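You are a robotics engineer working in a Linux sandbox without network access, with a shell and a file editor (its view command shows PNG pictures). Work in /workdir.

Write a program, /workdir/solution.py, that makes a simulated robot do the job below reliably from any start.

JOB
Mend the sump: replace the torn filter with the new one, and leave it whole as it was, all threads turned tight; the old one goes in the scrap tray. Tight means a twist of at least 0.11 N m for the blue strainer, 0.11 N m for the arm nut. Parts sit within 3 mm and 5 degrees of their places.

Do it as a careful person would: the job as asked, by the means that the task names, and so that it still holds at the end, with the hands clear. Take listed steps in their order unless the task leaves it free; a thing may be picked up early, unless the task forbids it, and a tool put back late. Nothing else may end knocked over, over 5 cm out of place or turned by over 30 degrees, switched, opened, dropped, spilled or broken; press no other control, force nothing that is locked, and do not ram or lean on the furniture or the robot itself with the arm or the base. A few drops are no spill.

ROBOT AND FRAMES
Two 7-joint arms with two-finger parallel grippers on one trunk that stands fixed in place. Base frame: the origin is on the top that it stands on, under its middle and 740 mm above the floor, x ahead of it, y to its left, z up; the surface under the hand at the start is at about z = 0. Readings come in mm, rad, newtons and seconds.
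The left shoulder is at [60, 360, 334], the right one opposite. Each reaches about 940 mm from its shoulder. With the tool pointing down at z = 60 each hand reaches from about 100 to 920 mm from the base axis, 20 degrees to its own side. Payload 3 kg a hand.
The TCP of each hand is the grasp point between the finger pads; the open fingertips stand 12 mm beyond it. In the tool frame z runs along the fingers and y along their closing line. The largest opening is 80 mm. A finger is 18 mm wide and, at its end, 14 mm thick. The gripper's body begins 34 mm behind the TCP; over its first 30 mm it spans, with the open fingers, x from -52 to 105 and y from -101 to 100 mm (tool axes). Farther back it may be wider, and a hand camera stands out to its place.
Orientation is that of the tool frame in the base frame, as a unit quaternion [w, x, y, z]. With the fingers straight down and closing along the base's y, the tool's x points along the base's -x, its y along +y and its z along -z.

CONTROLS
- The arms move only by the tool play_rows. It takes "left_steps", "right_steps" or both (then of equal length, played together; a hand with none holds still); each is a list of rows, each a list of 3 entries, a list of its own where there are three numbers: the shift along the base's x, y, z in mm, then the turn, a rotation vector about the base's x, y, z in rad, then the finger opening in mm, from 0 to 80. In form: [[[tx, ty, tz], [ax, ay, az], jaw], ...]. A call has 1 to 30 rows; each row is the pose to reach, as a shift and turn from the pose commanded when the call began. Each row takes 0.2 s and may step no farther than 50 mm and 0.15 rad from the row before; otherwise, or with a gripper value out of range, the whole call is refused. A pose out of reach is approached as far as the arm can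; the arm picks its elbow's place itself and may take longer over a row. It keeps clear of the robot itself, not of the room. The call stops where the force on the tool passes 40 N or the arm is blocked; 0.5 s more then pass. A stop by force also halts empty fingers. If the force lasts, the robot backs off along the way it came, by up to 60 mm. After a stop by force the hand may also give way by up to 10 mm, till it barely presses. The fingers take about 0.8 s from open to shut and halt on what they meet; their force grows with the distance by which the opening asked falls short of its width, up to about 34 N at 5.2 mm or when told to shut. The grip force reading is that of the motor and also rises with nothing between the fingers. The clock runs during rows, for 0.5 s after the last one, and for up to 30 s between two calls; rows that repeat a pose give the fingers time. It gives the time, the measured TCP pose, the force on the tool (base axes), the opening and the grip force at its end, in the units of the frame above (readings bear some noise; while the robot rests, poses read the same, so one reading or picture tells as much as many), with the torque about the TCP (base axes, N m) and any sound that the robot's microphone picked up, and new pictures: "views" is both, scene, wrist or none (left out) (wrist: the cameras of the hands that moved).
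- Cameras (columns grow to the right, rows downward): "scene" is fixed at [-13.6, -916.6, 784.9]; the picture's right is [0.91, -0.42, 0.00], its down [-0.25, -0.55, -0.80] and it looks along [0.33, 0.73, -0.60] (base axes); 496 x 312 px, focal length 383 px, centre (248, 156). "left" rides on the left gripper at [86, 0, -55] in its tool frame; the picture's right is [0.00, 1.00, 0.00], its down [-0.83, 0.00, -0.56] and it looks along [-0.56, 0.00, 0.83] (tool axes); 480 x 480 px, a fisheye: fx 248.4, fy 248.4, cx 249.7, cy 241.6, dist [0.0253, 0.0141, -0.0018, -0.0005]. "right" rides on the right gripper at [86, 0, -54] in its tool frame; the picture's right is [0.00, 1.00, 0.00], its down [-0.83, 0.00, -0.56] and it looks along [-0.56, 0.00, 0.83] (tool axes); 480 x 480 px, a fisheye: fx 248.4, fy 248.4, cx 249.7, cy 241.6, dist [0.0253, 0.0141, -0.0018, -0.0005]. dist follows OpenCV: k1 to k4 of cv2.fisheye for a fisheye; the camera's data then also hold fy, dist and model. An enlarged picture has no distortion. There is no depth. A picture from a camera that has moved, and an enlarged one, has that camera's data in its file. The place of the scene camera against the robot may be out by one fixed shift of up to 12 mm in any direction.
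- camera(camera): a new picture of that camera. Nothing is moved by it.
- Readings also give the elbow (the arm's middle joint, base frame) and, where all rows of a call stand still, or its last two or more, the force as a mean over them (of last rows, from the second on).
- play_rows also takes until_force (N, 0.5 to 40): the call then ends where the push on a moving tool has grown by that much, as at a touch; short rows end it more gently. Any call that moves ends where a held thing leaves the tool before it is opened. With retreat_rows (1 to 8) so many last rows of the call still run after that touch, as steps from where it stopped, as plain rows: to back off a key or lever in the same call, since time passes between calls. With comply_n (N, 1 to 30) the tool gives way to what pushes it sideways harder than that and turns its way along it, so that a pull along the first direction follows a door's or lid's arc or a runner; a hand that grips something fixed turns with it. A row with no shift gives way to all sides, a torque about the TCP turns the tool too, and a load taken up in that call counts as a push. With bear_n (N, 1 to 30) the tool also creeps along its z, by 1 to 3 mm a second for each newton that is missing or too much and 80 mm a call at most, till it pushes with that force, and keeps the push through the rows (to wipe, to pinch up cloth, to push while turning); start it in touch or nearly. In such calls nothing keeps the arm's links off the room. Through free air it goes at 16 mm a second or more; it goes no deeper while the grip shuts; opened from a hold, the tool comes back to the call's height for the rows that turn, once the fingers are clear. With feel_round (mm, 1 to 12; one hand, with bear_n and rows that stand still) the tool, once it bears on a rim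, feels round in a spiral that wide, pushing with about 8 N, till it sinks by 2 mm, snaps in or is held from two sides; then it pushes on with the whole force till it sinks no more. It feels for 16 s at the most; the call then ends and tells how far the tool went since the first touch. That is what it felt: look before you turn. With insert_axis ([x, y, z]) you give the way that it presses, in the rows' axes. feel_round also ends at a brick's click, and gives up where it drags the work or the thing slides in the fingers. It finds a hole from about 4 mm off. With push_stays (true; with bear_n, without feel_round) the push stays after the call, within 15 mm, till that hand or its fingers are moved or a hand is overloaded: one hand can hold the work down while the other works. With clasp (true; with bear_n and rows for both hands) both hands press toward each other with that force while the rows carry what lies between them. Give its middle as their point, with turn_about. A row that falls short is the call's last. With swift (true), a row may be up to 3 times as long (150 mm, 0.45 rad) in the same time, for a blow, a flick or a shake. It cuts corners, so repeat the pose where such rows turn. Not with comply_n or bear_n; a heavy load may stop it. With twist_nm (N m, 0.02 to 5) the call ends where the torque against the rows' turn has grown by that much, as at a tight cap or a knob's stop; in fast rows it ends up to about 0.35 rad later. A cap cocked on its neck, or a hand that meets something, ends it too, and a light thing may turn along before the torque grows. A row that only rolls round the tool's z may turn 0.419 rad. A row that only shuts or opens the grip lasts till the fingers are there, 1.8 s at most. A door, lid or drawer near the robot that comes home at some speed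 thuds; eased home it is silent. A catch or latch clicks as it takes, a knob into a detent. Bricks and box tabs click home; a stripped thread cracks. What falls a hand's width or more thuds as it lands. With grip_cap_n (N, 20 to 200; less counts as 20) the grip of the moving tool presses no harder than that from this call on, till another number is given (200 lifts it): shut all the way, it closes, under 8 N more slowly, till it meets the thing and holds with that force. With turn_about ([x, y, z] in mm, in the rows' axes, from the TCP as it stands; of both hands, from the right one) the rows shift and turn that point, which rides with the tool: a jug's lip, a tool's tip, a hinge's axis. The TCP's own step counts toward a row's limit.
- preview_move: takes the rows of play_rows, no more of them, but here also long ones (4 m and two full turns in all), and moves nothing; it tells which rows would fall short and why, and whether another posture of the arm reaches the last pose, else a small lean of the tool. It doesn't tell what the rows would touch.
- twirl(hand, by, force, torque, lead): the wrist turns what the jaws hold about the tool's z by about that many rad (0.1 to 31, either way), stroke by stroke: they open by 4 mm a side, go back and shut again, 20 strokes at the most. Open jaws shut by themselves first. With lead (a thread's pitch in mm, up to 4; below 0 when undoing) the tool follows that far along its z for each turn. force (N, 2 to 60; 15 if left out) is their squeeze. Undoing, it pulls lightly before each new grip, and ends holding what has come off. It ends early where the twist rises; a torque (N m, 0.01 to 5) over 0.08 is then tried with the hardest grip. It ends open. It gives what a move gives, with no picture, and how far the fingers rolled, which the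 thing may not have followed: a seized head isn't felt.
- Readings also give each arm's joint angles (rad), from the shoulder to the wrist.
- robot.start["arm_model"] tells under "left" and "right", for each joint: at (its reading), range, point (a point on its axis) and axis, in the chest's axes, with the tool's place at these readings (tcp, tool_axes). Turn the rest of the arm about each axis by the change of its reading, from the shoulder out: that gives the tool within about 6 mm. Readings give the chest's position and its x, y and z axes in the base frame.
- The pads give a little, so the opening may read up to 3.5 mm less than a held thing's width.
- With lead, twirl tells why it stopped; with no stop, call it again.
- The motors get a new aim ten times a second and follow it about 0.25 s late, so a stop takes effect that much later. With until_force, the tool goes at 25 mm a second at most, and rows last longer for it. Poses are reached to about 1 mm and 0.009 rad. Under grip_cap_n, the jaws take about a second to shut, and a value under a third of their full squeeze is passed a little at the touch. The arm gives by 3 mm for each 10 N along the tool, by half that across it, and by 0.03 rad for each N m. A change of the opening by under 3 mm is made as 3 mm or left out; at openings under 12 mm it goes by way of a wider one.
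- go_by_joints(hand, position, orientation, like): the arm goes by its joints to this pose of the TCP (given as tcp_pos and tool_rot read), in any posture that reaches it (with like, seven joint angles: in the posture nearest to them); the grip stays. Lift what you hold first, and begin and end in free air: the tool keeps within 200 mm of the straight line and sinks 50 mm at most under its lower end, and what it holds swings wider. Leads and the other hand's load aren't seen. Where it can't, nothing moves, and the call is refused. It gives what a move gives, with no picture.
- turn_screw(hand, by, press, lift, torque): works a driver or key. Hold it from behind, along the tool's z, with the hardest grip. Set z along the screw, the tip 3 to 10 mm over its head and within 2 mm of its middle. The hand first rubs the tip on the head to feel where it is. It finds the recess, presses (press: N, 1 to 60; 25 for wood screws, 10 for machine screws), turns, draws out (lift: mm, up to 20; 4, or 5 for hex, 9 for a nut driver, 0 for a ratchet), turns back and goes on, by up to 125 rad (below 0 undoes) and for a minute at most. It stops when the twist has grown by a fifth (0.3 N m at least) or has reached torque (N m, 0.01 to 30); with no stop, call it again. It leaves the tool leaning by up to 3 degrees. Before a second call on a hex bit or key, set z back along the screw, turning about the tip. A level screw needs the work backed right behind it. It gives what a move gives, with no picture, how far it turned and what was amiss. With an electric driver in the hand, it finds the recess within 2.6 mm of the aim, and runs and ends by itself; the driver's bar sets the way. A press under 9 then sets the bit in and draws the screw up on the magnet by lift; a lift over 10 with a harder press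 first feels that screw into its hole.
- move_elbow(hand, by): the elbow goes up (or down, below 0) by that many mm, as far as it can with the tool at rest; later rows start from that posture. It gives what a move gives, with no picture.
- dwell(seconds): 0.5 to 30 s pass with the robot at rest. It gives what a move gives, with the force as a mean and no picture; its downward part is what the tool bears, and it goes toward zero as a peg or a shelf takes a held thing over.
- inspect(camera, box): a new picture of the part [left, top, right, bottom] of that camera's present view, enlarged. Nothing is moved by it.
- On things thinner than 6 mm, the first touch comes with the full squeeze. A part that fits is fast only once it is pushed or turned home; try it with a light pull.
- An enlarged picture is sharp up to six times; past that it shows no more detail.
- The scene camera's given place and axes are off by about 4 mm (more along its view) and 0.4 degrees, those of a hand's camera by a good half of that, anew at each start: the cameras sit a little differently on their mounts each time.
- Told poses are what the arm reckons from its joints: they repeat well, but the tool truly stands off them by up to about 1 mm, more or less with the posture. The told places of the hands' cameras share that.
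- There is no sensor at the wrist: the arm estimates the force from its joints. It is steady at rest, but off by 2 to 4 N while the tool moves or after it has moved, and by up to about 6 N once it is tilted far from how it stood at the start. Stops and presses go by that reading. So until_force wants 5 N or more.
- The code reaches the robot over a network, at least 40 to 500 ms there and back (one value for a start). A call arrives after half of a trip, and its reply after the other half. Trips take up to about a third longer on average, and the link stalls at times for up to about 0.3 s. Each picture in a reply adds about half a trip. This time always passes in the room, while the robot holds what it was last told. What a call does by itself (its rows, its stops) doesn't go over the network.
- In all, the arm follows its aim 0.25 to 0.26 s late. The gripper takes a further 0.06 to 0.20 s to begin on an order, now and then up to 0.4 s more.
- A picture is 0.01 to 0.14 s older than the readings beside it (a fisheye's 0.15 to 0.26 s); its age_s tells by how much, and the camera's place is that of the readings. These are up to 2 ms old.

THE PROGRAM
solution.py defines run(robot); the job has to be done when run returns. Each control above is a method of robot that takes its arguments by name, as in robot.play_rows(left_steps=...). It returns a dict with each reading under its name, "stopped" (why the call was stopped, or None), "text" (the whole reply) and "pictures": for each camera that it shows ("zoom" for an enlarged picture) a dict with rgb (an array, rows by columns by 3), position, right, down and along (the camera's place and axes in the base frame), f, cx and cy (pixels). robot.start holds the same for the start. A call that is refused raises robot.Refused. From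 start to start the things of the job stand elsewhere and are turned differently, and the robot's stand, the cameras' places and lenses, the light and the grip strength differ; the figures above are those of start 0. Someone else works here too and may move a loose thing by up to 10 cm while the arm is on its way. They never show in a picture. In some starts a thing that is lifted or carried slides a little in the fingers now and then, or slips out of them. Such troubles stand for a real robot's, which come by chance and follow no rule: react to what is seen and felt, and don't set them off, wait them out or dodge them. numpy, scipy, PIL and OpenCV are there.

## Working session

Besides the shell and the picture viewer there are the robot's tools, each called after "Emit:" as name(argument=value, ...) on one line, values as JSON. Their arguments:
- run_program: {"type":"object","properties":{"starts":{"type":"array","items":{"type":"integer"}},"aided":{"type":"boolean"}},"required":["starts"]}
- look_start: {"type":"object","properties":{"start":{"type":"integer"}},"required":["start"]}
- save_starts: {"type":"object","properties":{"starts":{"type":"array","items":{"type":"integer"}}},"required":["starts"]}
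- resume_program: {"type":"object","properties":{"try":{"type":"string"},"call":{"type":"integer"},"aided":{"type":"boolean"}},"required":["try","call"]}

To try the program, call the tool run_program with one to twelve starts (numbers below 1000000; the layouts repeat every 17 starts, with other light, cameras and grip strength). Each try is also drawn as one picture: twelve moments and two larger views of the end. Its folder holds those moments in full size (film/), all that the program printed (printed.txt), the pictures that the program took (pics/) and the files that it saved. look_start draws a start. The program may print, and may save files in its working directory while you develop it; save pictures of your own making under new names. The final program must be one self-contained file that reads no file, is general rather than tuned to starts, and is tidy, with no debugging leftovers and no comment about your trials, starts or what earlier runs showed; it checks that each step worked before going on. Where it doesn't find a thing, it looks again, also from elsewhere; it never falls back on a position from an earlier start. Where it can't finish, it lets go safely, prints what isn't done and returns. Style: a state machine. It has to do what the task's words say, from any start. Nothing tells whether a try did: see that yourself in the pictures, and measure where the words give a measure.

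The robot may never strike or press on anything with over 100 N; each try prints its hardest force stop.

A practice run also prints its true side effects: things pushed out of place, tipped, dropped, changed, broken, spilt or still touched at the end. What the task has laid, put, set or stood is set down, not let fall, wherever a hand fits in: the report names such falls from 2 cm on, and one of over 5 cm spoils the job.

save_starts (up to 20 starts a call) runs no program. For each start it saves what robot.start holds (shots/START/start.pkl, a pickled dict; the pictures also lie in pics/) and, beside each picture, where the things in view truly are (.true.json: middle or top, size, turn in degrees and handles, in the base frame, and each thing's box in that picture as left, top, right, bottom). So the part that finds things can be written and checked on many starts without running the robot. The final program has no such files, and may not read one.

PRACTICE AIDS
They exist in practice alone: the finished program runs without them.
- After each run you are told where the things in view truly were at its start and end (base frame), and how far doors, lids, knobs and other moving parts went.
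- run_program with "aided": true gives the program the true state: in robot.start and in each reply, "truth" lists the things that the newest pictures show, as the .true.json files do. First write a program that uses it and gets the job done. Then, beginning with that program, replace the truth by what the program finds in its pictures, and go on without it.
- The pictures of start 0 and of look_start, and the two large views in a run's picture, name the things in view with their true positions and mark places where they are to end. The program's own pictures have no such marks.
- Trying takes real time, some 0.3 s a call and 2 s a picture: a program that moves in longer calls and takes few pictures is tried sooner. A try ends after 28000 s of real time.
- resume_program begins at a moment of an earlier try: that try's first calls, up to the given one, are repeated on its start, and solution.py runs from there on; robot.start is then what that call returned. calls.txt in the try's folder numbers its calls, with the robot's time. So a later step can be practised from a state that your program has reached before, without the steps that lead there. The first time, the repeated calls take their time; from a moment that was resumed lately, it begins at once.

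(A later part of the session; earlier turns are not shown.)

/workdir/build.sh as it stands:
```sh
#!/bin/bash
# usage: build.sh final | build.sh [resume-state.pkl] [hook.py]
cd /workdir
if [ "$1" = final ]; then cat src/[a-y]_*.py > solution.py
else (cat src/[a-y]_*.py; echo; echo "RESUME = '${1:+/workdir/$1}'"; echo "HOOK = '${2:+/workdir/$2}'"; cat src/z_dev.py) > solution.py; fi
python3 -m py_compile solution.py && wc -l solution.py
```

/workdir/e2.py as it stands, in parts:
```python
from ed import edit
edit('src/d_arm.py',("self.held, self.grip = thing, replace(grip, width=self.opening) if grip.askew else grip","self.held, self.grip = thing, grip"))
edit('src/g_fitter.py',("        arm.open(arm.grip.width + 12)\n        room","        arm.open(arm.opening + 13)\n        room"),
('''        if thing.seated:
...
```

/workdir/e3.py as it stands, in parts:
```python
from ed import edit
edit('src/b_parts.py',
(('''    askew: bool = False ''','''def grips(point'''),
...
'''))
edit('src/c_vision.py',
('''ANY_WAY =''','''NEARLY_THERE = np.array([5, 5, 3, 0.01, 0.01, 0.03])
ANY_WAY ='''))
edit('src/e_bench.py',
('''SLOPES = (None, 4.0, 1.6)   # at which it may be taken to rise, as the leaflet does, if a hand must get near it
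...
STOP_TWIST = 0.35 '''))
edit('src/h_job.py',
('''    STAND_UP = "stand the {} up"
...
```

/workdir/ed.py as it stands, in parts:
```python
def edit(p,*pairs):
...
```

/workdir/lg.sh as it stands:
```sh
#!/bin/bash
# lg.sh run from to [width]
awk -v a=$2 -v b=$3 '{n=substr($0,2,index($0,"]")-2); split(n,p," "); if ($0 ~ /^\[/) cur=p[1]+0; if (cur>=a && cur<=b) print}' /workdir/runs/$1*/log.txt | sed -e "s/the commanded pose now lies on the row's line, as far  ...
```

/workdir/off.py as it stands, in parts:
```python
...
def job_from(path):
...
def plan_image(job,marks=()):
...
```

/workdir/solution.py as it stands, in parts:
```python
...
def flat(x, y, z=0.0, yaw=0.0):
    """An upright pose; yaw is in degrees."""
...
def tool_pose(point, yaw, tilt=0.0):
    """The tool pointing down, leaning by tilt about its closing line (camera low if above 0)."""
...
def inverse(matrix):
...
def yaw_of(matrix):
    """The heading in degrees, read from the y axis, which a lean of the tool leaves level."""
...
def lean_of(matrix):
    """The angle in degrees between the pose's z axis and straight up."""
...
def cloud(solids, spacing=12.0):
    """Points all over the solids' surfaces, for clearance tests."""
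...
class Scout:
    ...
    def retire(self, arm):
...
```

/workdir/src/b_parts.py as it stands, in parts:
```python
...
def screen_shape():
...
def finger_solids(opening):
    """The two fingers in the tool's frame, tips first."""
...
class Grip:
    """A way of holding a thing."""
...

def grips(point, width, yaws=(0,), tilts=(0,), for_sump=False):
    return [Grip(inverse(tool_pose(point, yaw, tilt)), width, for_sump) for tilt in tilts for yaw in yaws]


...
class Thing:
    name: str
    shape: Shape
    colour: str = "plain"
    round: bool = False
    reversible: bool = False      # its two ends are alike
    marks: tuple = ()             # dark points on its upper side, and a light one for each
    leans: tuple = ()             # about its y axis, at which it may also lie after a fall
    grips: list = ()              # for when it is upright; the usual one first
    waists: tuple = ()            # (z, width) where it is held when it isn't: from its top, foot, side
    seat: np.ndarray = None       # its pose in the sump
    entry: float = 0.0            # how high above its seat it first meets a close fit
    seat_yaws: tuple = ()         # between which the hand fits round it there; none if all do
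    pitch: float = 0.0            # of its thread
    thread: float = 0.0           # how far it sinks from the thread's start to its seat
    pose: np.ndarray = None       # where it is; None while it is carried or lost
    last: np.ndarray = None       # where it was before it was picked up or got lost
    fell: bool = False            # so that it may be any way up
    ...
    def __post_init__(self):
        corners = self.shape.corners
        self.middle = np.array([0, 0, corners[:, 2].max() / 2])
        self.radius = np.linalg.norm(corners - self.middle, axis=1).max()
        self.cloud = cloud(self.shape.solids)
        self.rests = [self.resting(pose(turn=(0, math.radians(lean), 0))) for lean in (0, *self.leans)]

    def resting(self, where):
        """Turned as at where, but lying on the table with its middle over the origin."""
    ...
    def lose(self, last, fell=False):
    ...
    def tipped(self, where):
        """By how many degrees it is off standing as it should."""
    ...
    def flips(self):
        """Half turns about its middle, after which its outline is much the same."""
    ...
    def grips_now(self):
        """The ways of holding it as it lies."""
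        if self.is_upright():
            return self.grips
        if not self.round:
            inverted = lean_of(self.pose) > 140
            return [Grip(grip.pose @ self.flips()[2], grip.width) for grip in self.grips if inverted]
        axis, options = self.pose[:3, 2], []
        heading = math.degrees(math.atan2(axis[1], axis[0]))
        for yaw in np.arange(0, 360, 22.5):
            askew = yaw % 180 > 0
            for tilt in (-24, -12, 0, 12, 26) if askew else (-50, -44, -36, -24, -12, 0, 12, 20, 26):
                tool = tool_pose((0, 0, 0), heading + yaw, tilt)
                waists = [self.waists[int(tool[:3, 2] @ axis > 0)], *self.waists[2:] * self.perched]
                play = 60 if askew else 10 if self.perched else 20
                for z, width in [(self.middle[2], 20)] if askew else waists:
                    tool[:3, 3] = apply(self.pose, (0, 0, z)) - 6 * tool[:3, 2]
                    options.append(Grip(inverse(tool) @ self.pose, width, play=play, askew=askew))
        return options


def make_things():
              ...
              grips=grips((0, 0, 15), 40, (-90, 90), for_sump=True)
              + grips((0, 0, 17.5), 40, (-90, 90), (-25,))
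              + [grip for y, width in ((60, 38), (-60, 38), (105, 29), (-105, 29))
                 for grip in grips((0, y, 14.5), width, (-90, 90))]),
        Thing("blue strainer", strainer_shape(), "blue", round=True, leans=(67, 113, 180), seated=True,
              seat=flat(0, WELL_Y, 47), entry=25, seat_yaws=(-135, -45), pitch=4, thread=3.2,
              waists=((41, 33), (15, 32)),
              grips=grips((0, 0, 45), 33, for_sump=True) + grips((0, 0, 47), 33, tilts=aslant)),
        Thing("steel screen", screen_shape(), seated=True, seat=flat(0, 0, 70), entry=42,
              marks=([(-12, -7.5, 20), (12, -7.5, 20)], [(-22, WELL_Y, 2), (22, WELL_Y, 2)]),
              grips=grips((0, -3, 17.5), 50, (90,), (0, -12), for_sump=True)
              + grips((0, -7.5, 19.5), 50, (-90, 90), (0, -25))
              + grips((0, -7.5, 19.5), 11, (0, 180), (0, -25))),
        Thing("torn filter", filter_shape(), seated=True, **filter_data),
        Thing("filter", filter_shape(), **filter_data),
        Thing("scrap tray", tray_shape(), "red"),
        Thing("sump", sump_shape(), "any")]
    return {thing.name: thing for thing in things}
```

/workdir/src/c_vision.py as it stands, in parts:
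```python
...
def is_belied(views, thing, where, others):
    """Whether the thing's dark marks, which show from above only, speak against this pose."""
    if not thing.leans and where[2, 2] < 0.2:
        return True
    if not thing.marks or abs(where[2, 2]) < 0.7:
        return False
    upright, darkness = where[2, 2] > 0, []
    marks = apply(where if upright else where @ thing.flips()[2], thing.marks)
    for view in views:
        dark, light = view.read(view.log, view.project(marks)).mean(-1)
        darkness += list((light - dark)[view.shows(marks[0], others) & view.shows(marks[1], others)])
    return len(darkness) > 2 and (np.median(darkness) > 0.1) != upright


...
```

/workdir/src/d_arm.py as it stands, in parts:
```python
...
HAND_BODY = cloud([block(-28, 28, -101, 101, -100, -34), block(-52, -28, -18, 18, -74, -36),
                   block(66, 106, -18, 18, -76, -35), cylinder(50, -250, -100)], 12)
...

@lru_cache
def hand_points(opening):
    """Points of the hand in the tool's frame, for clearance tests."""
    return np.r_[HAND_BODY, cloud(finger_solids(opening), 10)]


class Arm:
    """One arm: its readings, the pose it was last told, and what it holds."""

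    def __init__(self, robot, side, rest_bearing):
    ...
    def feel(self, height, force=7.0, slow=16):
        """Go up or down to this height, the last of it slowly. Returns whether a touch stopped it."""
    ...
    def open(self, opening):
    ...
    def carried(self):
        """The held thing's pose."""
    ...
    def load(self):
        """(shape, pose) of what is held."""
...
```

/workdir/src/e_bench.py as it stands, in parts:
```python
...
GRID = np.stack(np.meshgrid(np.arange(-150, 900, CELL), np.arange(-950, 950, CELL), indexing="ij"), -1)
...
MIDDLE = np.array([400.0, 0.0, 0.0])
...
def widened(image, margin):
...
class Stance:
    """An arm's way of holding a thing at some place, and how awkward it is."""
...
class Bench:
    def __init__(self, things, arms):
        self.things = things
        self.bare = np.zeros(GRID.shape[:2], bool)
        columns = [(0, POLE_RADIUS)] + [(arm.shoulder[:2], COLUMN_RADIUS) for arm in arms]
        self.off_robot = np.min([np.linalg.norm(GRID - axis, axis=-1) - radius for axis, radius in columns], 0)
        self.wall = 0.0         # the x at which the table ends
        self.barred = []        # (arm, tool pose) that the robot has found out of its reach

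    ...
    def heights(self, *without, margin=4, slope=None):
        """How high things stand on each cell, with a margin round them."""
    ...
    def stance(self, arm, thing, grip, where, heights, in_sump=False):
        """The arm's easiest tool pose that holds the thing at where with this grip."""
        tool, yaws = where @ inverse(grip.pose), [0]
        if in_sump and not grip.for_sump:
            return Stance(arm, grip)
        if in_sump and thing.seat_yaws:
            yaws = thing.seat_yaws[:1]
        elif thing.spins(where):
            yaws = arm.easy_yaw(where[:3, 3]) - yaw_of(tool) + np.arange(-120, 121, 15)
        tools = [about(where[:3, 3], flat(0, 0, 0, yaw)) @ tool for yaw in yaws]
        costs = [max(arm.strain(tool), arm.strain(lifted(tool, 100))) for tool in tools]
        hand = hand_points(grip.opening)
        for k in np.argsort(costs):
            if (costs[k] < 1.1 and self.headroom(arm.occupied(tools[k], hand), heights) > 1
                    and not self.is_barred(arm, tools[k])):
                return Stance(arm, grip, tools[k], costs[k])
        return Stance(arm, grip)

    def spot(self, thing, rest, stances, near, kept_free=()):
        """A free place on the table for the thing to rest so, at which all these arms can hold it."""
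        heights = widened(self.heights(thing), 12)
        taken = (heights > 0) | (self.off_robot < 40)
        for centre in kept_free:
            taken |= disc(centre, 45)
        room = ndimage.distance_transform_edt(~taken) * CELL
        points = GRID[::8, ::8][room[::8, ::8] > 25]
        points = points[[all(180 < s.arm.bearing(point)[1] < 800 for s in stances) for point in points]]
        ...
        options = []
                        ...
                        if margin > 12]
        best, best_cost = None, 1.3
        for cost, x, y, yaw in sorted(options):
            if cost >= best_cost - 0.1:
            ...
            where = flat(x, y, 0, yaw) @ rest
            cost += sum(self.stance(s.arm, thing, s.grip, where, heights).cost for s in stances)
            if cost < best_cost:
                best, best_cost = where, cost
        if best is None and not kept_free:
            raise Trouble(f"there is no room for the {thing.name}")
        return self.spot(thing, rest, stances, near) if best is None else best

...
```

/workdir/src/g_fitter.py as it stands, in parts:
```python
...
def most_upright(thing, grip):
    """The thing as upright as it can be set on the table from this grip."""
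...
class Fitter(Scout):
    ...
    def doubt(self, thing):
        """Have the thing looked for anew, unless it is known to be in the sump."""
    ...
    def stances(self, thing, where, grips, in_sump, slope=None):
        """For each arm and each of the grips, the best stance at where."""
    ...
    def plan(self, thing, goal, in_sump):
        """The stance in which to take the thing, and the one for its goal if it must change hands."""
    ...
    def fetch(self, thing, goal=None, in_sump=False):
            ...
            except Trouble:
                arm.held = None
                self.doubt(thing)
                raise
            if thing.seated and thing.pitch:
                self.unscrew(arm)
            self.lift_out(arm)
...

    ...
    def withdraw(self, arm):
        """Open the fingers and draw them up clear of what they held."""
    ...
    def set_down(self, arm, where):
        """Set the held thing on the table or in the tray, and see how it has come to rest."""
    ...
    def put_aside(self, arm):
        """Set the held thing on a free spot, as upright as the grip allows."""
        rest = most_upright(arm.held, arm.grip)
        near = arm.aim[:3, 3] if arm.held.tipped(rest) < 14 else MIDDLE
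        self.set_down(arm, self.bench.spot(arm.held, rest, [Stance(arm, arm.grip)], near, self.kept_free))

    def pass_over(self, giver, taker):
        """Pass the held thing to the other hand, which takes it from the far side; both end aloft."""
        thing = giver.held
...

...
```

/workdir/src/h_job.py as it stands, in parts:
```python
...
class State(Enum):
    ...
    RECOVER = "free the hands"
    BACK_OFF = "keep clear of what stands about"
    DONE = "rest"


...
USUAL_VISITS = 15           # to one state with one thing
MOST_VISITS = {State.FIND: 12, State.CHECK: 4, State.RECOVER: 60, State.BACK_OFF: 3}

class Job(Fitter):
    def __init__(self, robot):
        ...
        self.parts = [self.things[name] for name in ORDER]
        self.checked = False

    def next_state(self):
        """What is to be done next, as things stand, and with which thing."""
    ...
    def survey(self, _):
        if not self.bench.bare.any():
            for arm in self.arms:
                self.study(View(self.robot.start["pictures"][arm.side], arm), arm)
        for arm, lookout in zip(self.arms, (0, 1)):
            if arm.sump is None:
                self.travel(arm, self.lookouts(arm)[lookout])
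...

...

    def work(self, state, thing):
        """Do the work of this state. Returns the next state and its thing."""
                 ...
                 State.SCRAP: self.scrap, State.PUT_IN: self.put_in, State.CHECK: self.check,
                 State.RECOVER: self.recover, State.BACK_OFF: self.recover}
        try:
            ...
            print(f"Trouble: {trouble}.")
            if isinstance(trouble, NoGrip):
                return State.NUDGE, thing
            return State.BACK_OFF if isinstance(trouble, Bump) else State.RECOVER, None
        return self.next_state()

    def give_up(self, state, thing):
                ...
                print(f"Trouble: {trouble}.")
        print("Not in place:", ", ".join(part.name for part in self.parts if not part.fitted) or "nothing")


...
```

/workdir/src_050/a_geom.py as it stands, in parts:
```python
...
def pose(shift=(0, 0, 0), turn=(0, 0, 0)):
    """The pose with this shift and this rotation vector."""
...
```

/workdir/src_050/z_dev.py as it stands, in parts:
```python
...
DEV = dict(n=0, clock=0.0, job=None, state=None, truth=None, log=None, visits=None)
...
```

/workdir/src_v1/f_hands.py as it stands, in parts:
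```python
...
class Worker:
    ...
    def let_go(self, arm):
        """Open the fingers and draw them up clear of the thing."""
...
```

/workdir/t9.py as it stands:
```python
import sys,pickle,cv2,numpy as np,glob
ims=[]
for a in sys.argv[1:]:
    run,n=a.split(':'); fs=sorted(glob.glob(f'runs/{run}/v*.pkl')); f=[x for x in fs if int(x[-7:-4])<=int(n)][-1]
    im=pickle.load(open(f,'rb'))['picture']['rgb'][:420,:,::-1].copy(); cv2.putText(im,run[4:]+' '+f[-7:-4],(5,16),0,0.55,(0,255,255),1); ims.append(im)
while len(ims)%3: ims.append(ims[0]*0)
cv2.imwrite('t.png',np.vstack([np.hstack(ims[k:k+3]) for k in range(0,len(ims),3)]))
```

```bash
cd /workdir && ./lg.sh 052_start122 474 481 200 | sed 's/ J \[[^]]*\]//' | cut -c1-170; ./lg.sh 052_start122 607 615 200 | sed 's/ J \[[^]]*\]//'| cut -c1-170; python3 t9.py 052_start122:477 052_start122:480 052_start122:615
python3 - <<'E'
from off import *
job=job_from('/workdir/runs/052_start122/state593.pkl')
for k,t in job.things.items(): print(k, None if t.pose is None else np.round(t.pose[:3,3]), t.perched)
im=plan_image(job); cv2.imwrite('p.png',im)
E
```

```text
[474 850.8] swing l 0 (480.6 358.5 450.3 y-0.3 l0.3) F [0.1,0.5,-0.3] Tz -0.04 o 59.4 
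[476 854.6] play l 15 (393.1 191.8 155.0 y-26.8 l0.0) F [0.91,-2.77,2.33] Tz 0.17 o 53.4 
[477 854.6] photo sight<approach<fetch
[477 854.6] locate [[.],blue strainer:(392.2 191.2 0.0 y-36.4 l0.0),[393.1 191.7 0. ],160,[]] -> True 0.9s TRUE [393.0,191.0,25.0] y149.0 t0 [0.0,50.0]
[477 854.6] sight [left,blue strainer:(392.2 191.2 0.0 y-36.4 l0.0)] -> None 0.9s TRUE [393.0,191.0,25.0] y149.0 t0 [0.0,50.0]
[479 857.3] play l 5 (393.3 191.5 86.1 y-26.9 l0.0) F [1.32,-2.01,1.85] Tz 0.19 o 53.4 
[480 857.3] photo sight<approach<fetch
[480 857.3] locate [[.],blue strainer:(392.2 191.2 0.0 y-36.4 l0.0),[392.2 191.2 0. ],130,[]] -> False 0.1s TRUE [414.0,182.0,25.0] y12.0 t113 [-12.0,62.0]
[480 857.3] locate [[.],blue strainer:(392.2 191.2 0.0 y-36.4 l0.0),[392.2 191.2 0. ],160,[]] -> False 0.9s TRUE [414.0,182.0,25.0] y12.0 t113 [-12.0,62.0]
[480 857.3] PRINT Trouble: the blue strainer isn't where it was.
[480 857.3] STATE RECOVER 
[481 859.4] play l 1 (393.3 191.5 86.1 y-26.9 l0.0) F [1.41,-1.76,2.06] Tz 0.16 o 67.4 
[607 1084.8] photo check_grip<set_down<put_aside blue strainer believed (324.3 -406.1 81.0 y-165.0 l35.8) TRUE [310.0,-410.0,101.0] y128.0 t36 [61.0,141.0]
[607 1084.8] seen_in_hand [(323.3 -405.7 80.6 y-164.7 l35.9),0.83]
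[608 1089.7] play r 28 {uf: 7.0} (320.6 -407.2 23.3 y15.0 l55.2) F [2.4,0.4,2.4] Tz 0.21 o 32.3 ["row 20: FORCE; "]
[609 1090.7] play r 1 (320.5 -407.3 23.2 y15.0 l55.2) F [2.17,0.28,2.19] Tz 0.21 o 45.3 
[610 1091.4] play r 1 {uf: 5} (320.5 -407.3 22.4 y15.0 l55.2) F [2.2,0.7,1.7] Tz 0.16 o 45.3 
[611 1092.4] play r 1 (320.5 -407.3 22.4 y15.0 l55.2) F [2.17,0.73,1.94] Tz 0.17 o 59.3 
[612 1095.3] play r 12 {uf: 12} (320.3 -407.2 54.5 y15.0 l55.2) F [3.6,-1.4,-1.4] Tz -0.13 o 59.3 
[614 1096.7] play r 3 (320.3 -406.9 94.8 y15.0 l55.2) F [2.76,-0.04,0.71] Tz 0.1 o 59.3 
[615 1096.7] photo sight<set_down<put_aside
[615 1096.7] locate [[.],blue strainer:(298.8 -412.9 34.4 y-164.6 l113.0),[ 323.3 -406. 7.3],130,[]] -> True 0.7s TRUE [277.0,-419.0,25.0] y95.0 t113 [-16.0,65.0]
[615 1096.7] locate [[.],blue strainer:(298.8 -412.9 34.4 y-164.6 l113.0),[ 298.8 -412.9 34.4],160,[]] -> True 0.7s TRUE [277.0,-419.0,25.0] y95.0 t113 [-16.0,65.0]
[615 1096.7] sight [right,blue strainer:(298.8 -412.9 34.4 y-164.6 l113.0)] -> None 1.5s TRUE [277.0,-419.0,25.0] y95.0 t113 [-16.0,65.0]
[615 1096.7] set_down [right,(324.0 -406.2 7.8 y-165.0 l36.0)] -> None 2.0s
[615 1096.7] STATE SET_RIGHT blue strainer
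[615 1096.7] plan [blue strainer:(298.8 -412.9 34.4 y-164.6 l113.0),None,False] -> [<right (288.9 -415.6 33.4 y15.4 l36.0) 2.26>,None] 0.1s
arm nut [231.  52.   0.] False
spray arm [283.   1.  22.] False
blue strainer [ 343. -400.   13.] False
steel screen [ 370. -150.   70.] False
torn filter [ 522. -364.    4.] False
filter [ 370. -110.   12.] False
scrap tray [ 523. -364.    0.] False
sump [ 370. -150.    0.] False
```

View /workdir/t.png

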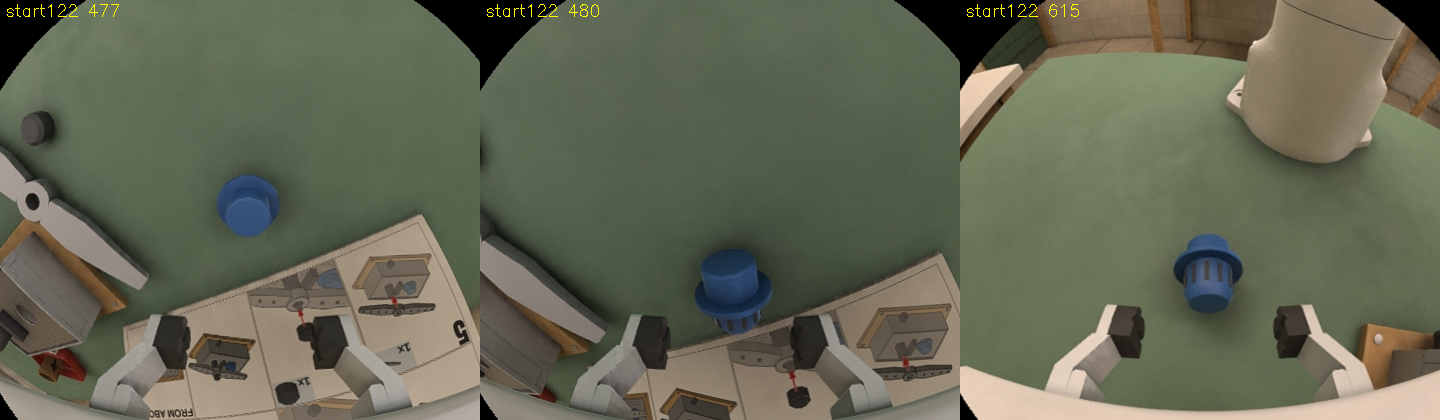

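View /workdir/p.png

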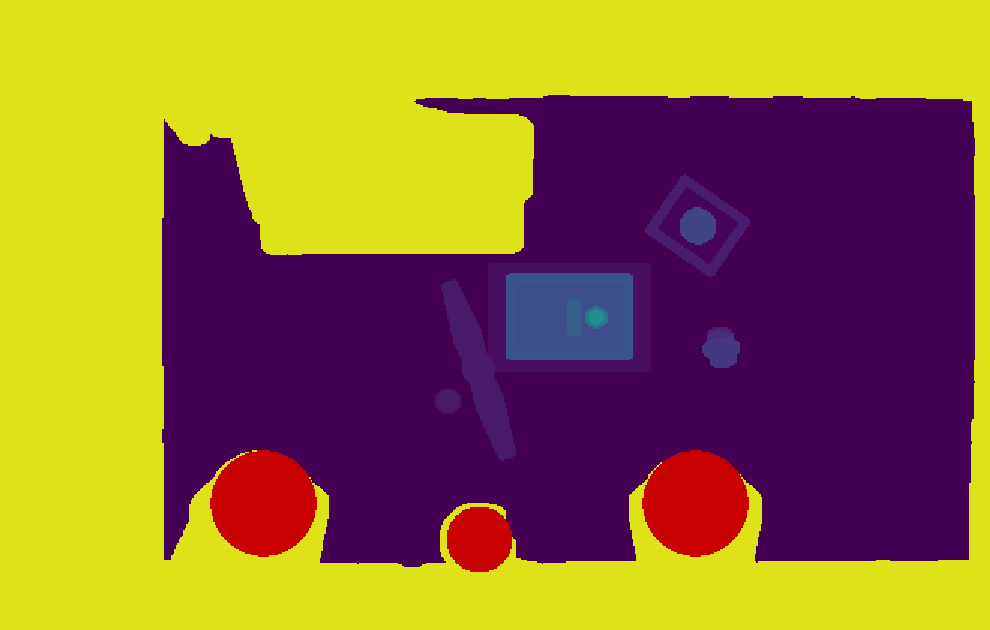

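```bash
cd /workdir && ./lg.sh 052_start101 357 415 200 | sed 's/ J \[[^]]*\]//' | grep -v "photo\|scrap tray\|steel screen\|torn filter\|arm nut\|spray arm\| sight " | cut -c1-175 | tail -32;  python3 t9.py 052_start101:402 052_start101:408 052_start101:411 052_start100:9999 052_start110:9999 052_start110:500
```

```text
[389 821.2] locate [[.],filter:(408.9 33.1 24.1 y9.4 l90.0),[409.1 32.9 24.1],160,[]] -> True 0.8s TRUE [437.0,38.0,23.0] y-80.0 t90 [-11.0,57.0]
[390 823.7] play r 2 (455.9 40.6 87.7 y9.3 l12.2) F [0.3,-1.6,-0.2] Tz -0.04 o 68.0 
[391 826.3] play r 17 {uf: 7.0} (455.8 41.5 53.0 y9.3 l12.1) F [-0.3,-1.7,0.3] Tz 0.01 o 68.0 ["row 10: FORCE; "]
[391 826.3] PRINT Trouble: the fingers met something on their way down to the filter.
[391 826.3] STATE RECOVER 
[392 827.5] play r 1 (455.8 40.4 53.0 y9.3 l12.1) F [0.56,-1.38,-0.42] Tz -0.03 o 79.9 
[393 830.7] play r 12 {uf: 12} (455.4 41.1 84.7 y9.3 l12.1) F [0.7,-0.7,0.3] Tz -0.08 o 79.9 
[393 830.7] STATE FIND filter
[395 836.6] play r 24 (409.0 33.1 287.8 y93.3 l0.0) F [-0.38,-0.6,-0.5] Tz 0.06 o 79.9 
[396 836.6] locate [[.],filter:None,[408.9 33.1 24.1],250,[]] -> False 0.7s TRUE [437.0,38.0,23.0] y-80.0 t90 [-11.0,57.0]
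[396 836.6] locate [[.],filter:None,[412.7 -53. 342.3],600,[]] -> False 0.8s TRUE [437.0,38.0,23.0] y-80.0 t90 [-11.0,57.0]
[398 843.1] play r 17 (408.7 33.0 250.3 y3.4 l0.3) F [-0.33,-1.11,0.29] Tz -0.11 o 79.9 
[399 843.1] locate [[.],filter:None,[408.9 33.1 24.1],250,[]] -> False 0.3s TRUE [437.0,38.0,23.0] y-80.0 t90 [-11.0,57.0]
[399 843.1] locate [[.],filter:(409.2 32.7 24.1 y9.1 l90.0),[323.8 29.7 305.2],600,[]] -> True 0.4s TRUE [437.0,38.0,23.0] y-80.0 t90 [-11.0,57.0]
[401 851.5] play r 30 (408.8 32.9 265.4 y-176.8 l0.3) F [-0.28,-0.12,-0.27] Tz -0.12 o 79.9 
[402 851.5] locate [[.,.,.],filter:(409.5 32.8 24.1 y8.9 l90.0),[408.9 33.1 24.1],200] -> True 1.6s TRUE [437.0,38.0,23.0] y-80.0 t90 [-11.0,57.0]
[402 851.5] examine [filter:(409.5 32.8 24.1 y8.9 l90.0),(408.9 33.1 24.1 y9.4 l90.0)] -> True 4.3s TRUE [437.0,38.0,23.0] y-80.0 t90 [-11.0,57.0]
[402 851.5] STATE SET_RIGHT filter
[402 851.5] plan [filter:(409.5 32.8 24.1 y8.9 l90.0),None,False] -> [<right (456.2 40.1 30.0 y8.9 l12.0) 1.22>,None] 0.3s
[404 860.8] play r 29 (456.0 40.5 314.6 y8.9 l12.0) F [-0.52,-0.29,-0.57] Tz 0.02 o 68.0 
[405 867.6] play r 30 {uf: 7.0} (456.0 40.1 165.5 y8.9 l12.0) F [1.0,-1.4,1.0] Tz -0.16 o 68.0 
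[406 870.4] play r 10 {uf: 7.0} (456.3 40.2 140.2 y8.9 l12.0) F [0.4,-0.4,1.5] Tz -0.11 o 68.0 
[407 870.4] locate [[.],filter:(409.1 33.1 24.1 y9.0 l90.0),[409.5 32.8 24.1],160,[]] -> True 0.5s TRUE [437.0,38.0,23.0] y-80.0 t90 [-11.0,57.0]
[409 874.0] play r 8 (456.3 39.9 314.9 y8.9 l12.0) F [-0.04,0.18,-0.21] Tz 0.02 o 68.0 
[410 880.8] play r 30 {uf: 7.0} (455.7 40.4 169.4 y8.9 l12.1) F [-1.2,-0.3,0.6] Tz 0.13 o 68.0 
[411 885.8] play r 21 {uf: 7.0} (455.9 40.3 87.9 y8.9 l12.0) F [0.1,-1.1,0.7] Tz 0.05 o 68.0 
[412 885.8] locate [[.],filter:(409.0 32.8 24.1 y9.2 l90.0),[409.1 33.1 24.1],160,[]] -> True 0.7s TRUE [437.0,38.0,23.0] y-80.0 t90 [-11.0,57.0]
[413 888.2] play r 2 (455.9 40.3 88.0 y8.9 l12.0) F [0.2,-1.1,0.7] Tz 0.06 o 68.0 
[414 890.9] play r 17 {uf: 7.0} (455.7 40.1 52.0 y8.9 l12.0) F [-0.1,-0.1,1.1] Tz -0.01 o 68.0 ["row 10: FORCE; "]
[414 890.9] PRINT Trouble: the fingers met something on their way down to the filter.
[414 890.9] STATE RECOVER 
[415 892.2] play r 1 (455.7 40.1 51.9 y8.9 l12.0) F [-0.11,-0.05,1.05] Tz 0.01 o 79.9 
```

View /workdir/t.png

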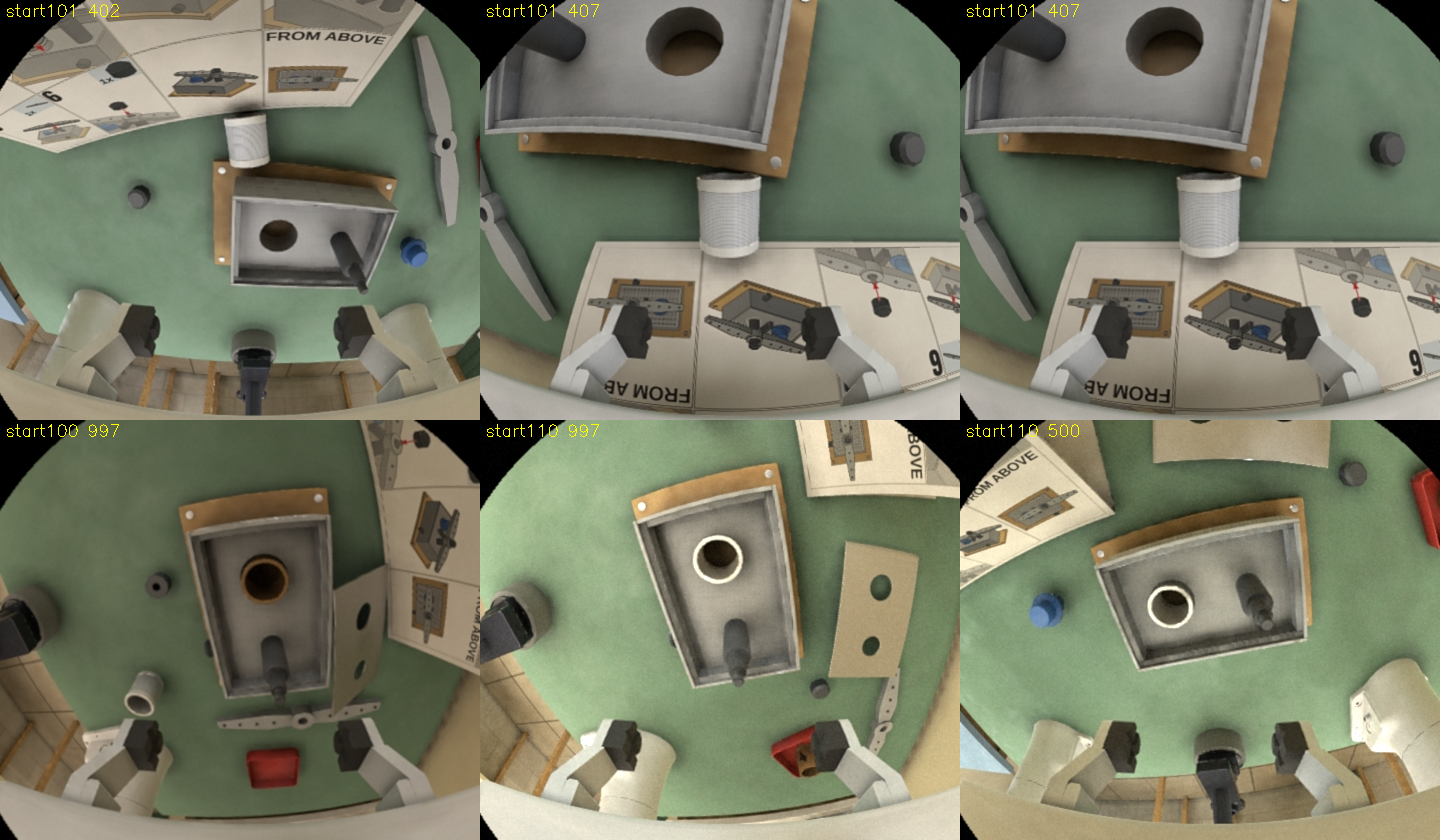

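```bash
cd /workdir && python3 - <<'E'
import pickle,glob
for r in ('110','100'):
    prev=None
    for f in sorted(glob.glob(f'runs/052_start{r}/v*.pkl')):
        t=pickle.load(open(f,'rb'))['truth'].get('steel screen')
        if t:
            k=(tuple(round(x/8) for x in t['centre']),round(t.get('tilt',0)/4))
            if k!=prev: print(r,f[-7:-4],t['centre'],t['yaw'],t.get('tilt'),t.get('foot_top_z'))
            prev=k
E
grep "STATE\|PRINT\|INJECT" runs/052_start110/log.txt | cut -c1-130 | grep -v "STATE RECOVER" | sed 's/PRINT Trouble: //' | head -40; cat ed.py; cat smoke.py | head -40
```

```text
110 006 [320.0, -50.0, 81.0] -90.0 0 [70.0, 91.0]
110 000 [515.0, -129.0, 10.0] -103.0 169 [-18.0, 38.0]
110 132 [320.0, -50.0, 81.0] -90.0 0 [70.0, 91.0]
110 322 [515.0, -129.0, 10.0] -103.0 169 [-18.0, 38.0]
110 140 [320.0, -50.0, 81.0] -90.0 0 [70.0, 91.0]
110 219 [331.0, -610.0, 70.0] -180.0 4 [53.0, 87.0]
110 225 [306.0, 331.0, 68.0] -90.0 0 [57.0, 79.0]
110 229 [309.0, 330.0, 83.0] -75.0 0 [72.0, 93.0]
110 237 [309.0, 331.0, 11.0] -75.0 0 [0.0, 21.0]
110 383 [308.0, 331.0, 11.0] -75.0 0 [0.0, 21.0]
110 393 [319.0, 20.0, 88.0] -82.0 0 [77.0, 98.0]
110 414 [272.0, -591.0, 83.0] 165.0 1 [71.0, 94.0]
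110 422 [272.0, -591.0, 11.0] 165.0 0 [0.0, 21.0]
110 442 [515.0, -129.0, 10.0] -103.0 169 [-18.0, 38.0]
100 006 [370.0, -50.0, 81.0] -90.0 0 [70.0, 91.0]
100 000 [485.0, -113.0, 33.0] -87.0 144 [-15.0, 80.0]
100 138 [370.0, -50.0, 81.0] -90.0 0 [70.0, 91.0]
100 221 [481.0, -115.0, 35.0] -85.0 144 [-15.0, 85.0]
100 768 [485.0, -113.0, 33.0] -87.0 144 [-15.0, 80.0]
[  0    0.0] STATE SURVEY 
[ 37   56.9] STATE TAKE_OFF arm nut
[140  236.8] STATE TAKE_OFF spray arm
[162  284.9] STATE TAKE_OFF blue strainer
[206  363.4] STATE TAKE_OFF steel screen
[220  402.4] the steel screen didn't come to stand.
[225  415.8] the steel screen has slid in the fingers.
[237  435.0] STATE SCRAP torn filter
[288  533.2] STATE PUT_IN filter
[306  567.1] INJECTED DROP filter (294.4 -123.2 162.7 y-105.2 l0.3)
[308  571.4] the filter slipped in the left hand.
[308  571.4] STATE FIND filter
[317  584.8] STATE SET_RIGHT filter
[343  635.2] STATE PUT_IN filter
[369  682.7] STATE PUT_IN steel screen
[387  718.9] INJECTED DROP steel screen (319.1 -31.0 162.7 y2.1 l0.2)
[389  723.5] the steel screen slipped in the right hand.
[390  726.6] STATE FIND steel screen
[399  740.4] STATE SET_RIGHT steel screen
[422  804.2] STATE PUT_IN steel screen
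[436  824.7] INJECTED DROP steel screen (365.9 -114.8 162.9 y-15.9 l0.1)
[438  829.1] the steel screen slipped in the right hand.
[439  832.2] STATE FIND steel screen
[513 1041.7] STATE SET_RIGHT steel screen
[513 1041.7] no hand can get at the steel screen.
[513 1041.7] STATE NUDGE steel screen
[527 1103.8] STATE FIND steel screen
[606 1323.1] STATE SET_RIGHT steel screen
[606 1323.1] no hand can get at the steel screen.
[606 1323.1] STATE NUDGE steel screen
[615 1367.5] STATE FIND steel screen
[689 1577.9] STATE SET_RIGHT steel screen
[699 1613.2] the fingers didn't get hold of the steel screen.
[700 1616.3] STATE FIND steel screen
[774 1822.5] STATE SET_RIGHT steel screen
[774 1822.5] no hand can get at the steel screen.
[774 1822.5] STATE NUDGE steel screen
[783 1864.2] STATE FIND steel screen
[857 2066.6] STATE SET_RIGHT steel screen
[867 2102.1] the fingers didn't get hold of the steel screen.
def edit(p,*pairs):
    s=open(p).read()
    for a,b in pairs:
        if isinstance(a,tuple):
            i=s.index(a[0]); j=s.index(a[1],i) if a[1] else len(s); s=s[:i]+b+s[j:]
        else:
            assert a in s,(p,a); s=s.replace(a,b)
    open(p,'w').write(s)
"""Run solution.py against a crude fake robot for a few calls, to catch slips of the pen."""
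import os,pickle,sys,copy
os.chdir('/workdir/tmp'); sys.path.insert(0,'/workdir')
import solution
class R:
    class Refused(Exception): pass
    start=pickle.load(open('/workdir/shots/0/start.pkl','rb')); n=0
    def __getattr__(s,name):
        def f(**k):
            R.n+=1
            if R.n>8: print('smoke ok'); os._exit(0)
            return dict(s.start,stopped=None,text='every row is in reach')
        return f
solution.run(R())
```

```bash
cd /workdir && cp -r src src_052 && cat > e1.py <<'E'
from ed import edit
edit('src/b_parts.py',
("""    leans: tuple = ()             # about its y axis, at which it may also lie after a fall
    grips: list = ()              # for when it is upright; the usual one first
""","""    leans: tuple = ()             # at which it may also lie after a fall
    lean_axis: tuple = (0, 1, 0)
    grips: list = ()              # for when it is upright; the usual one first
    under_grips: list = ()        # for when it is upside down, if they differ; given as if it weren't
"""),
("""        self.rests = [self.resting(pose(turn=(0, math.radians(lean), 0))) for lean in (0, *self.leans)]
""","""        self.rests = [self.resting(pose(turn=np.radians(self.lean_axis) * lean)) for lean in (0, *self.leans)]
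"""),
("""            inverted = lean_of(self.pose) > 140
            return [Grip(grip.pose @ self.flips()[2], grip.width) for grip in self.grips if inverted]
""","""            return [replace(grip, pose=grip.pose @ self.flips()[2], for_sump=False)
                    for grip in self.under_grips or self.grips if lean_of(self.pose) > 140]
"""),
("*self.waists[2:] * self.perched]","*self.waists[2:]]"),
("""def grips(point, width, yaws=(0,), tilts=(0,), for_sump=False):
    return [Grip(inverse(tool_pose(point, yaw, tilt)), width, for_sump) for tilt in tilts for yaw in yaws]
""","""def grips(point, width, yaws=(0,), tilts=(0,), **options):
    return [Grip(inverse(tool_pose(point, yaw, tilt)), width, **options) for tilt in tilts for yaw in yaws]
"""),
("""        Thing("steel screen", screen_shape(), seated=True, seat=flat(0, 0, 70), entry=42,
""","""        Thing("steel screen", screen_shape(), leans=(190.5,), lean_axis=(1, 0, 0), seated=True,
              seat=flat(0, 0, 70), entry=42,
"""),
("""              + grips((0, -7.5, 19.5), 11, (0, 180), (0, -25))),
""","""              + grips((0, -7.5, 19.5), 11, (0, 180), (0, -25)),
              under_grips=grips((0, -3, 25), 57, (0, 180), (0, -15), play=13)),     # a finger in each hole
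"""))
edit('src/c_vision.py',
("""    if not thing.leans and where[2, 2] < 0.2:
        return True
""",""))
edit('src/e_bench.py',
("""        self.off_robot = np.min([np.linalg.norm(GRID - axis, axis=-1) - radius for axis, radius in columns], 0)
""","""        self.off_robot = np.min([np.linalg.norm(GRID - at, axis=-1) - radius for at, radius in columns], 0)
"""),
("""        hand = hand_points(grip.opening)
        for k in np.argsort(costs):""","""        hand = np.r_[hand_points(grip.opening), finger_points(grip.width)]
        for k in np.argsort(costs):"""),
(("    def spot(self","        heights = widened(self.heights(thing), 12)"),
'''    def spot(self, thing, rest, stances, near, kept_free=(), wished=()):
        """A free place on the table for the thing to rest so, which allows these stances.

        The wished stances should be easy there too, but needn't be possible.
        """
'''),
("best, best_cost = None, 1.3\n","best, best_cost = None, 1.3 + len(wished)\n"),
("""            cost += sum(self.stance(s.arm, thing, s.grip, where, heights).cost for s in stances)
""","""            cost += sum(self.stance(s.arm, thing, s.grip, where, heights).cost for s in stances)
            if cost < best_cost:
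                cost += sum(min(self.stance(s.arm, thing, s.grip, where, heights).cost, 1) for s in wished)
"""),
("return self.spot(thing, rest, stances, near) if best is None else best","return self.spot(thing, rest, stances, near, (), wished) if best is None else best"))
edit('src/d_arm.py',
('''@lru_cache
def hand_points(opening):
    """Points of the hand in the tool's frame, for clearance tests."""
    return np.r_[HAND_BODY, cloud(finger_solids(opening), 10)]
''','''@lru_cache
def finger_points(opening):
    return cloud(finger_solids(opening), 10)


def hand_points(opening):
    """Points of the hand in the tool's frame, for clearance tests."""
    return np.r_[HAND_BODY, finger_points(opening)]
'''))
edit('src/g_fitter.py',
("""                arm.held = None
                self.doubt(thing)
""","""                arm.held = None
                if take.unsure or thing.perched:
                    self.bench.barred.append((arm, take.tool))
                self.doubt(thing)
"""),
(("        rest = most_upright(arm.held, arm.grip)\n","\n    def pass_over"),
'''        thing, near, wished = arm.held, arm.aim[:3, 3], []
        rest = most_upright(thing, arm.grip)
        if thing.round and thing.tipped(rest) > 14:     # it will topple, and be taken anew from its top
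            heading = math.degrees(math.atan2(rest[1, 2], rest[0, 2]))
            near, tool = MIDDLE, tool_pose((0, 0, 35), heading + 180, 24)
            wished = [Stance(arm, Grip(inverse(tool) @ rest, arm.grip.width))]
        self.set_down(arm, self.bench.spot(thing, rest, [Stance(arm, arm.grip)], near, self.kept_free, wished))
'''))
edit('src/h_job.py',
("""    BACK_OFF = "keep clear of what stands about"
""","""    BACK_OFF = "keep clear of what stands about"
    LET_GO = "get rid of what is held"
"""),
("State.RECOVER: 60, State.BACK_OFF: 3}","State.RECOVER: 60, State.BACK_OFF: 3, State.LET_GO: 3}\nMOST_TROUBLES = 6           # in a row, after which a thing is left wherever it comes down"),
("""        self.checked = False

    def next_state""","""        self.checked, self.troubles = False, 0

    def next_state"""),
("""    def work(self, state, thing):""",'''    def let_go(self, _):
        """Lower what is carried till it meets something, and leave it there."""
        for arm in self.arms:
            if arm.held and arm.held.pose is None:
                arm.feel(0)
                arm.held.lose(arm.carried(), fell=True)
            if arm.held:
                self.withdraw(arm)

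    def work(self, state, thing):'''),
("State.BACK_OFF: self.recover}","State.BACK_OFF: self.recover, State.LET_GO: self.let_go}"),
("""            if isinstance(trouble, NoGrip):
                return State.NUDGE, thing
            return State.BACK_OFF if isinstance(trouble, Bump) else State.RECOVER, None
        return self.next_state()
""","""            self.troubles += 1
            if isinstance(trouble, NoGrip):
                return State.NUDGE, thing
            if isinstance(trouble, Bump):
                return State.BACK_OFF, None
            return State.RECOVER if self.troubles < MOST_TROUBLES else State.LET_GO, None
        self.troubles = 0
        return self.next_state()
"""),
(("        for arm in self.arms:\n            try:\n                if arm.held and arm.held.pose is None:\n                    arm.feel(0)","        print(\"Not in place"),
"""        try:
            self.let_go(None)
            for arm in self.arms:
                self.retire(arm)
        except (Trouble, self.robot.Refused) as trouble:
            print(f"Trouble: {trouble}.")
"""))
E
python3 e1.py && ./build.sh && python3 -u smoke.py | tail -3; awk 'length>110' solution.py | head -8 | cut -c1-130
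python3 - <<'E'
from off import *
job=job_from('/workdir/runs/052_start122/state593.pkl')
th=job.things['blue strainer']
def show(T): return np.round(T[:3,3]), round(yaw_of(T)), round(lean_of(T))
for it in range(4):
    take,_=job.plan(th,None,False); arm=take.arm; arm.held,arm.grip,arm.aim=th,take.grip,take.tool; th.pose=None
    got=[]; job.set_down=lambda a,w: got.append(w); t0=time.time(); job.put_aside(arm); w=got[0]
    print(arm.side,show(take.tool),round(take.cost,2),'->',show(w),round(time.time()-t0,1))
    if lean_of(w)<14: break
    h=math.degrees(math.atan2(w[1,2],w[0,2])); th.pose=flat(w[0,3],w[1,3],0,h)@th.rests[2 if it==0 else 1]; arm.held=None
E
```

```text
2258 solution.py
smoke ok
        self.set_down(arm, self.bench.spot(thing, rest, [Stance(arm, arm.grip)], near, self.kept_free, wished))
    DEV['log'].write(f"[{DEV['n']:3d} {DEV['clock']:6.1f}] " + ' '.join(str(x) for x in a) + '\n'); DEV['log'].flush()
def dtool(T): return '(%.1f %.1f %.1f y%.1f l%.1f)' % (*T[:3, 3], yaw_of(T), 180 - lean_of(T)) if T is not None else 'None'
            extra = [x[:230] for x in rep['text'].split('\n') if not x.startswith(('left_', 'right_', 'clock', 'chest', 'stops so'
                q = rep[h + '_tool_rot']; T = pose(rep[h + '_tcp_pos'], Rotation.from_quat([*q[1:], q[0]]).as_rotvec())
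                opts = {k: v for k, v in kw.items() if not k.endswith('_steps') and k not in ('position', 'orientation', 'like', '
                dlog('   ', sys._getframe(2 if name == 'play_rows' else 1).f_code.co_name, h[0], len(kw.get(h + '_steps', [])), op
    pickle.dump(dict(picture=v.picture, tool=v.tool, opening=self.opening, white=self.white, mount=self.mount, side=self.side, tru
right (array([ 332., -402.,   24.]), 7, 156) 1.08 -> (array([ 444., -546.,    8.]), -165, 36) 3.8
right (array([ 427., -551.,   24.]), 15, 154) 0.99 -> (array([ 461., -503.,    7.]), -150, 32) 3.5
right (array([ 447., -512.,   35.]), 30, 168) 0.33 -> (array([ 450., -510.,    0.]), -180, 0) 0.1
```

```bash
cd /workdir && cat > e1.py <<'E'
from ed import edit
edit('src/g_fitter.py',
("""        self.set_down(arm, self.bench.spot(thing, rest, [Stance(arm, arm.grip)], near, self.kept_free, wished))
""","""        where = self.bench.spot(thing, rest, [Stance(arm, arm.grip)], near, self.kept_free, wished)
        self.set_down(arm, where)
"""))
E
python3 e1.py; ls runs/052_start110/state43*; sed -n 436,442p runs/052_start110/calls.txt | cut -c1-150
cat > hook.py <<'E'
_w = job.work
def w(state, thing):
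    if state.name == 'PUT_IN' and thing.name == 'blue strainer' or DEV['n'] > 640: raise SystemExit
    return _w(state, thing)
job.work = w
E
./build.sh runs/052_start110/state439.pkl hook.py
```

```text
runs/052_start110/state438.pkl
runs/052_start110/state439.pkl
436 824.7 s play_rows
437 826.4 s play_rows
438 829.1 s dwell
439 832.2 s play_rows
440 832.5 s preview_move
441 834.2 s play_rows
442 834.4 s camera
2259 solution.py
```

Emit:
resume_program(try="052_start110", call=439, aided=true)

```text
start 110: the program ran to its end; ended at 1221 s after 209 calls; force stops 0; side effects: none; picture: runs/053_start110/film.png
truly, at the start (base frame, mm): filter middle [266.0, -239.0, 29.0], turned 58.0 degrees; steel screen middle [320.0, -50.0, 81.0], turned -90.0 degrees; spray arm middle [320.0, -95.0, 123.0], turned -90.0 degrees; blue strainer middle [320.0, -10.0, 72.0], turned -90.0 degrees; arm nut middle [320.0, -95.0, 146.0], turned -90.0 degrees; scrap tray top [404.0, -423.0, 4.0], turned -67.0 degrees; scrap tray middle [404.0, -423.0, 14.0], turned -67.0 degrees; sump leaflet middle [536.0, 243.0, 133.0], turned -92.0 degrees
truly, at the end (base frame, mm): filter middle [320.0, -10.0, 41.0], turned -59.0 degrees; steel screen middle [519.0, -113.0, 10.0], turned -103.0 degrees; spray arm middle [571.0, -389.0, 11.0], turned -90.0 degrees; blue strainer middle [350.0, 170.0, 25.0], turned -64.0 degrees; arm nut middle [430.0, -251.0, 11.0], turned -129.0 degrees; torn filter middle [405.0, -424.0, 33.0], turned -130.0 degrees; scrap tray top [404.0, -423.0, 4.0], turned -67.0 degrees; sump leaflet middle [536.0, 243.0, 133.0], turned -92.0 degrees; scrap tray middle [404.0, -423.0, 14.0], turned -67.0 degrees
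@457 TURN_OVER steel screen: Trouble: the fingers didn't get hold of the steel screen.
@477 TURN_OVER steel screen: Trouble: the fingers didn't get hold of the steel screen.
```

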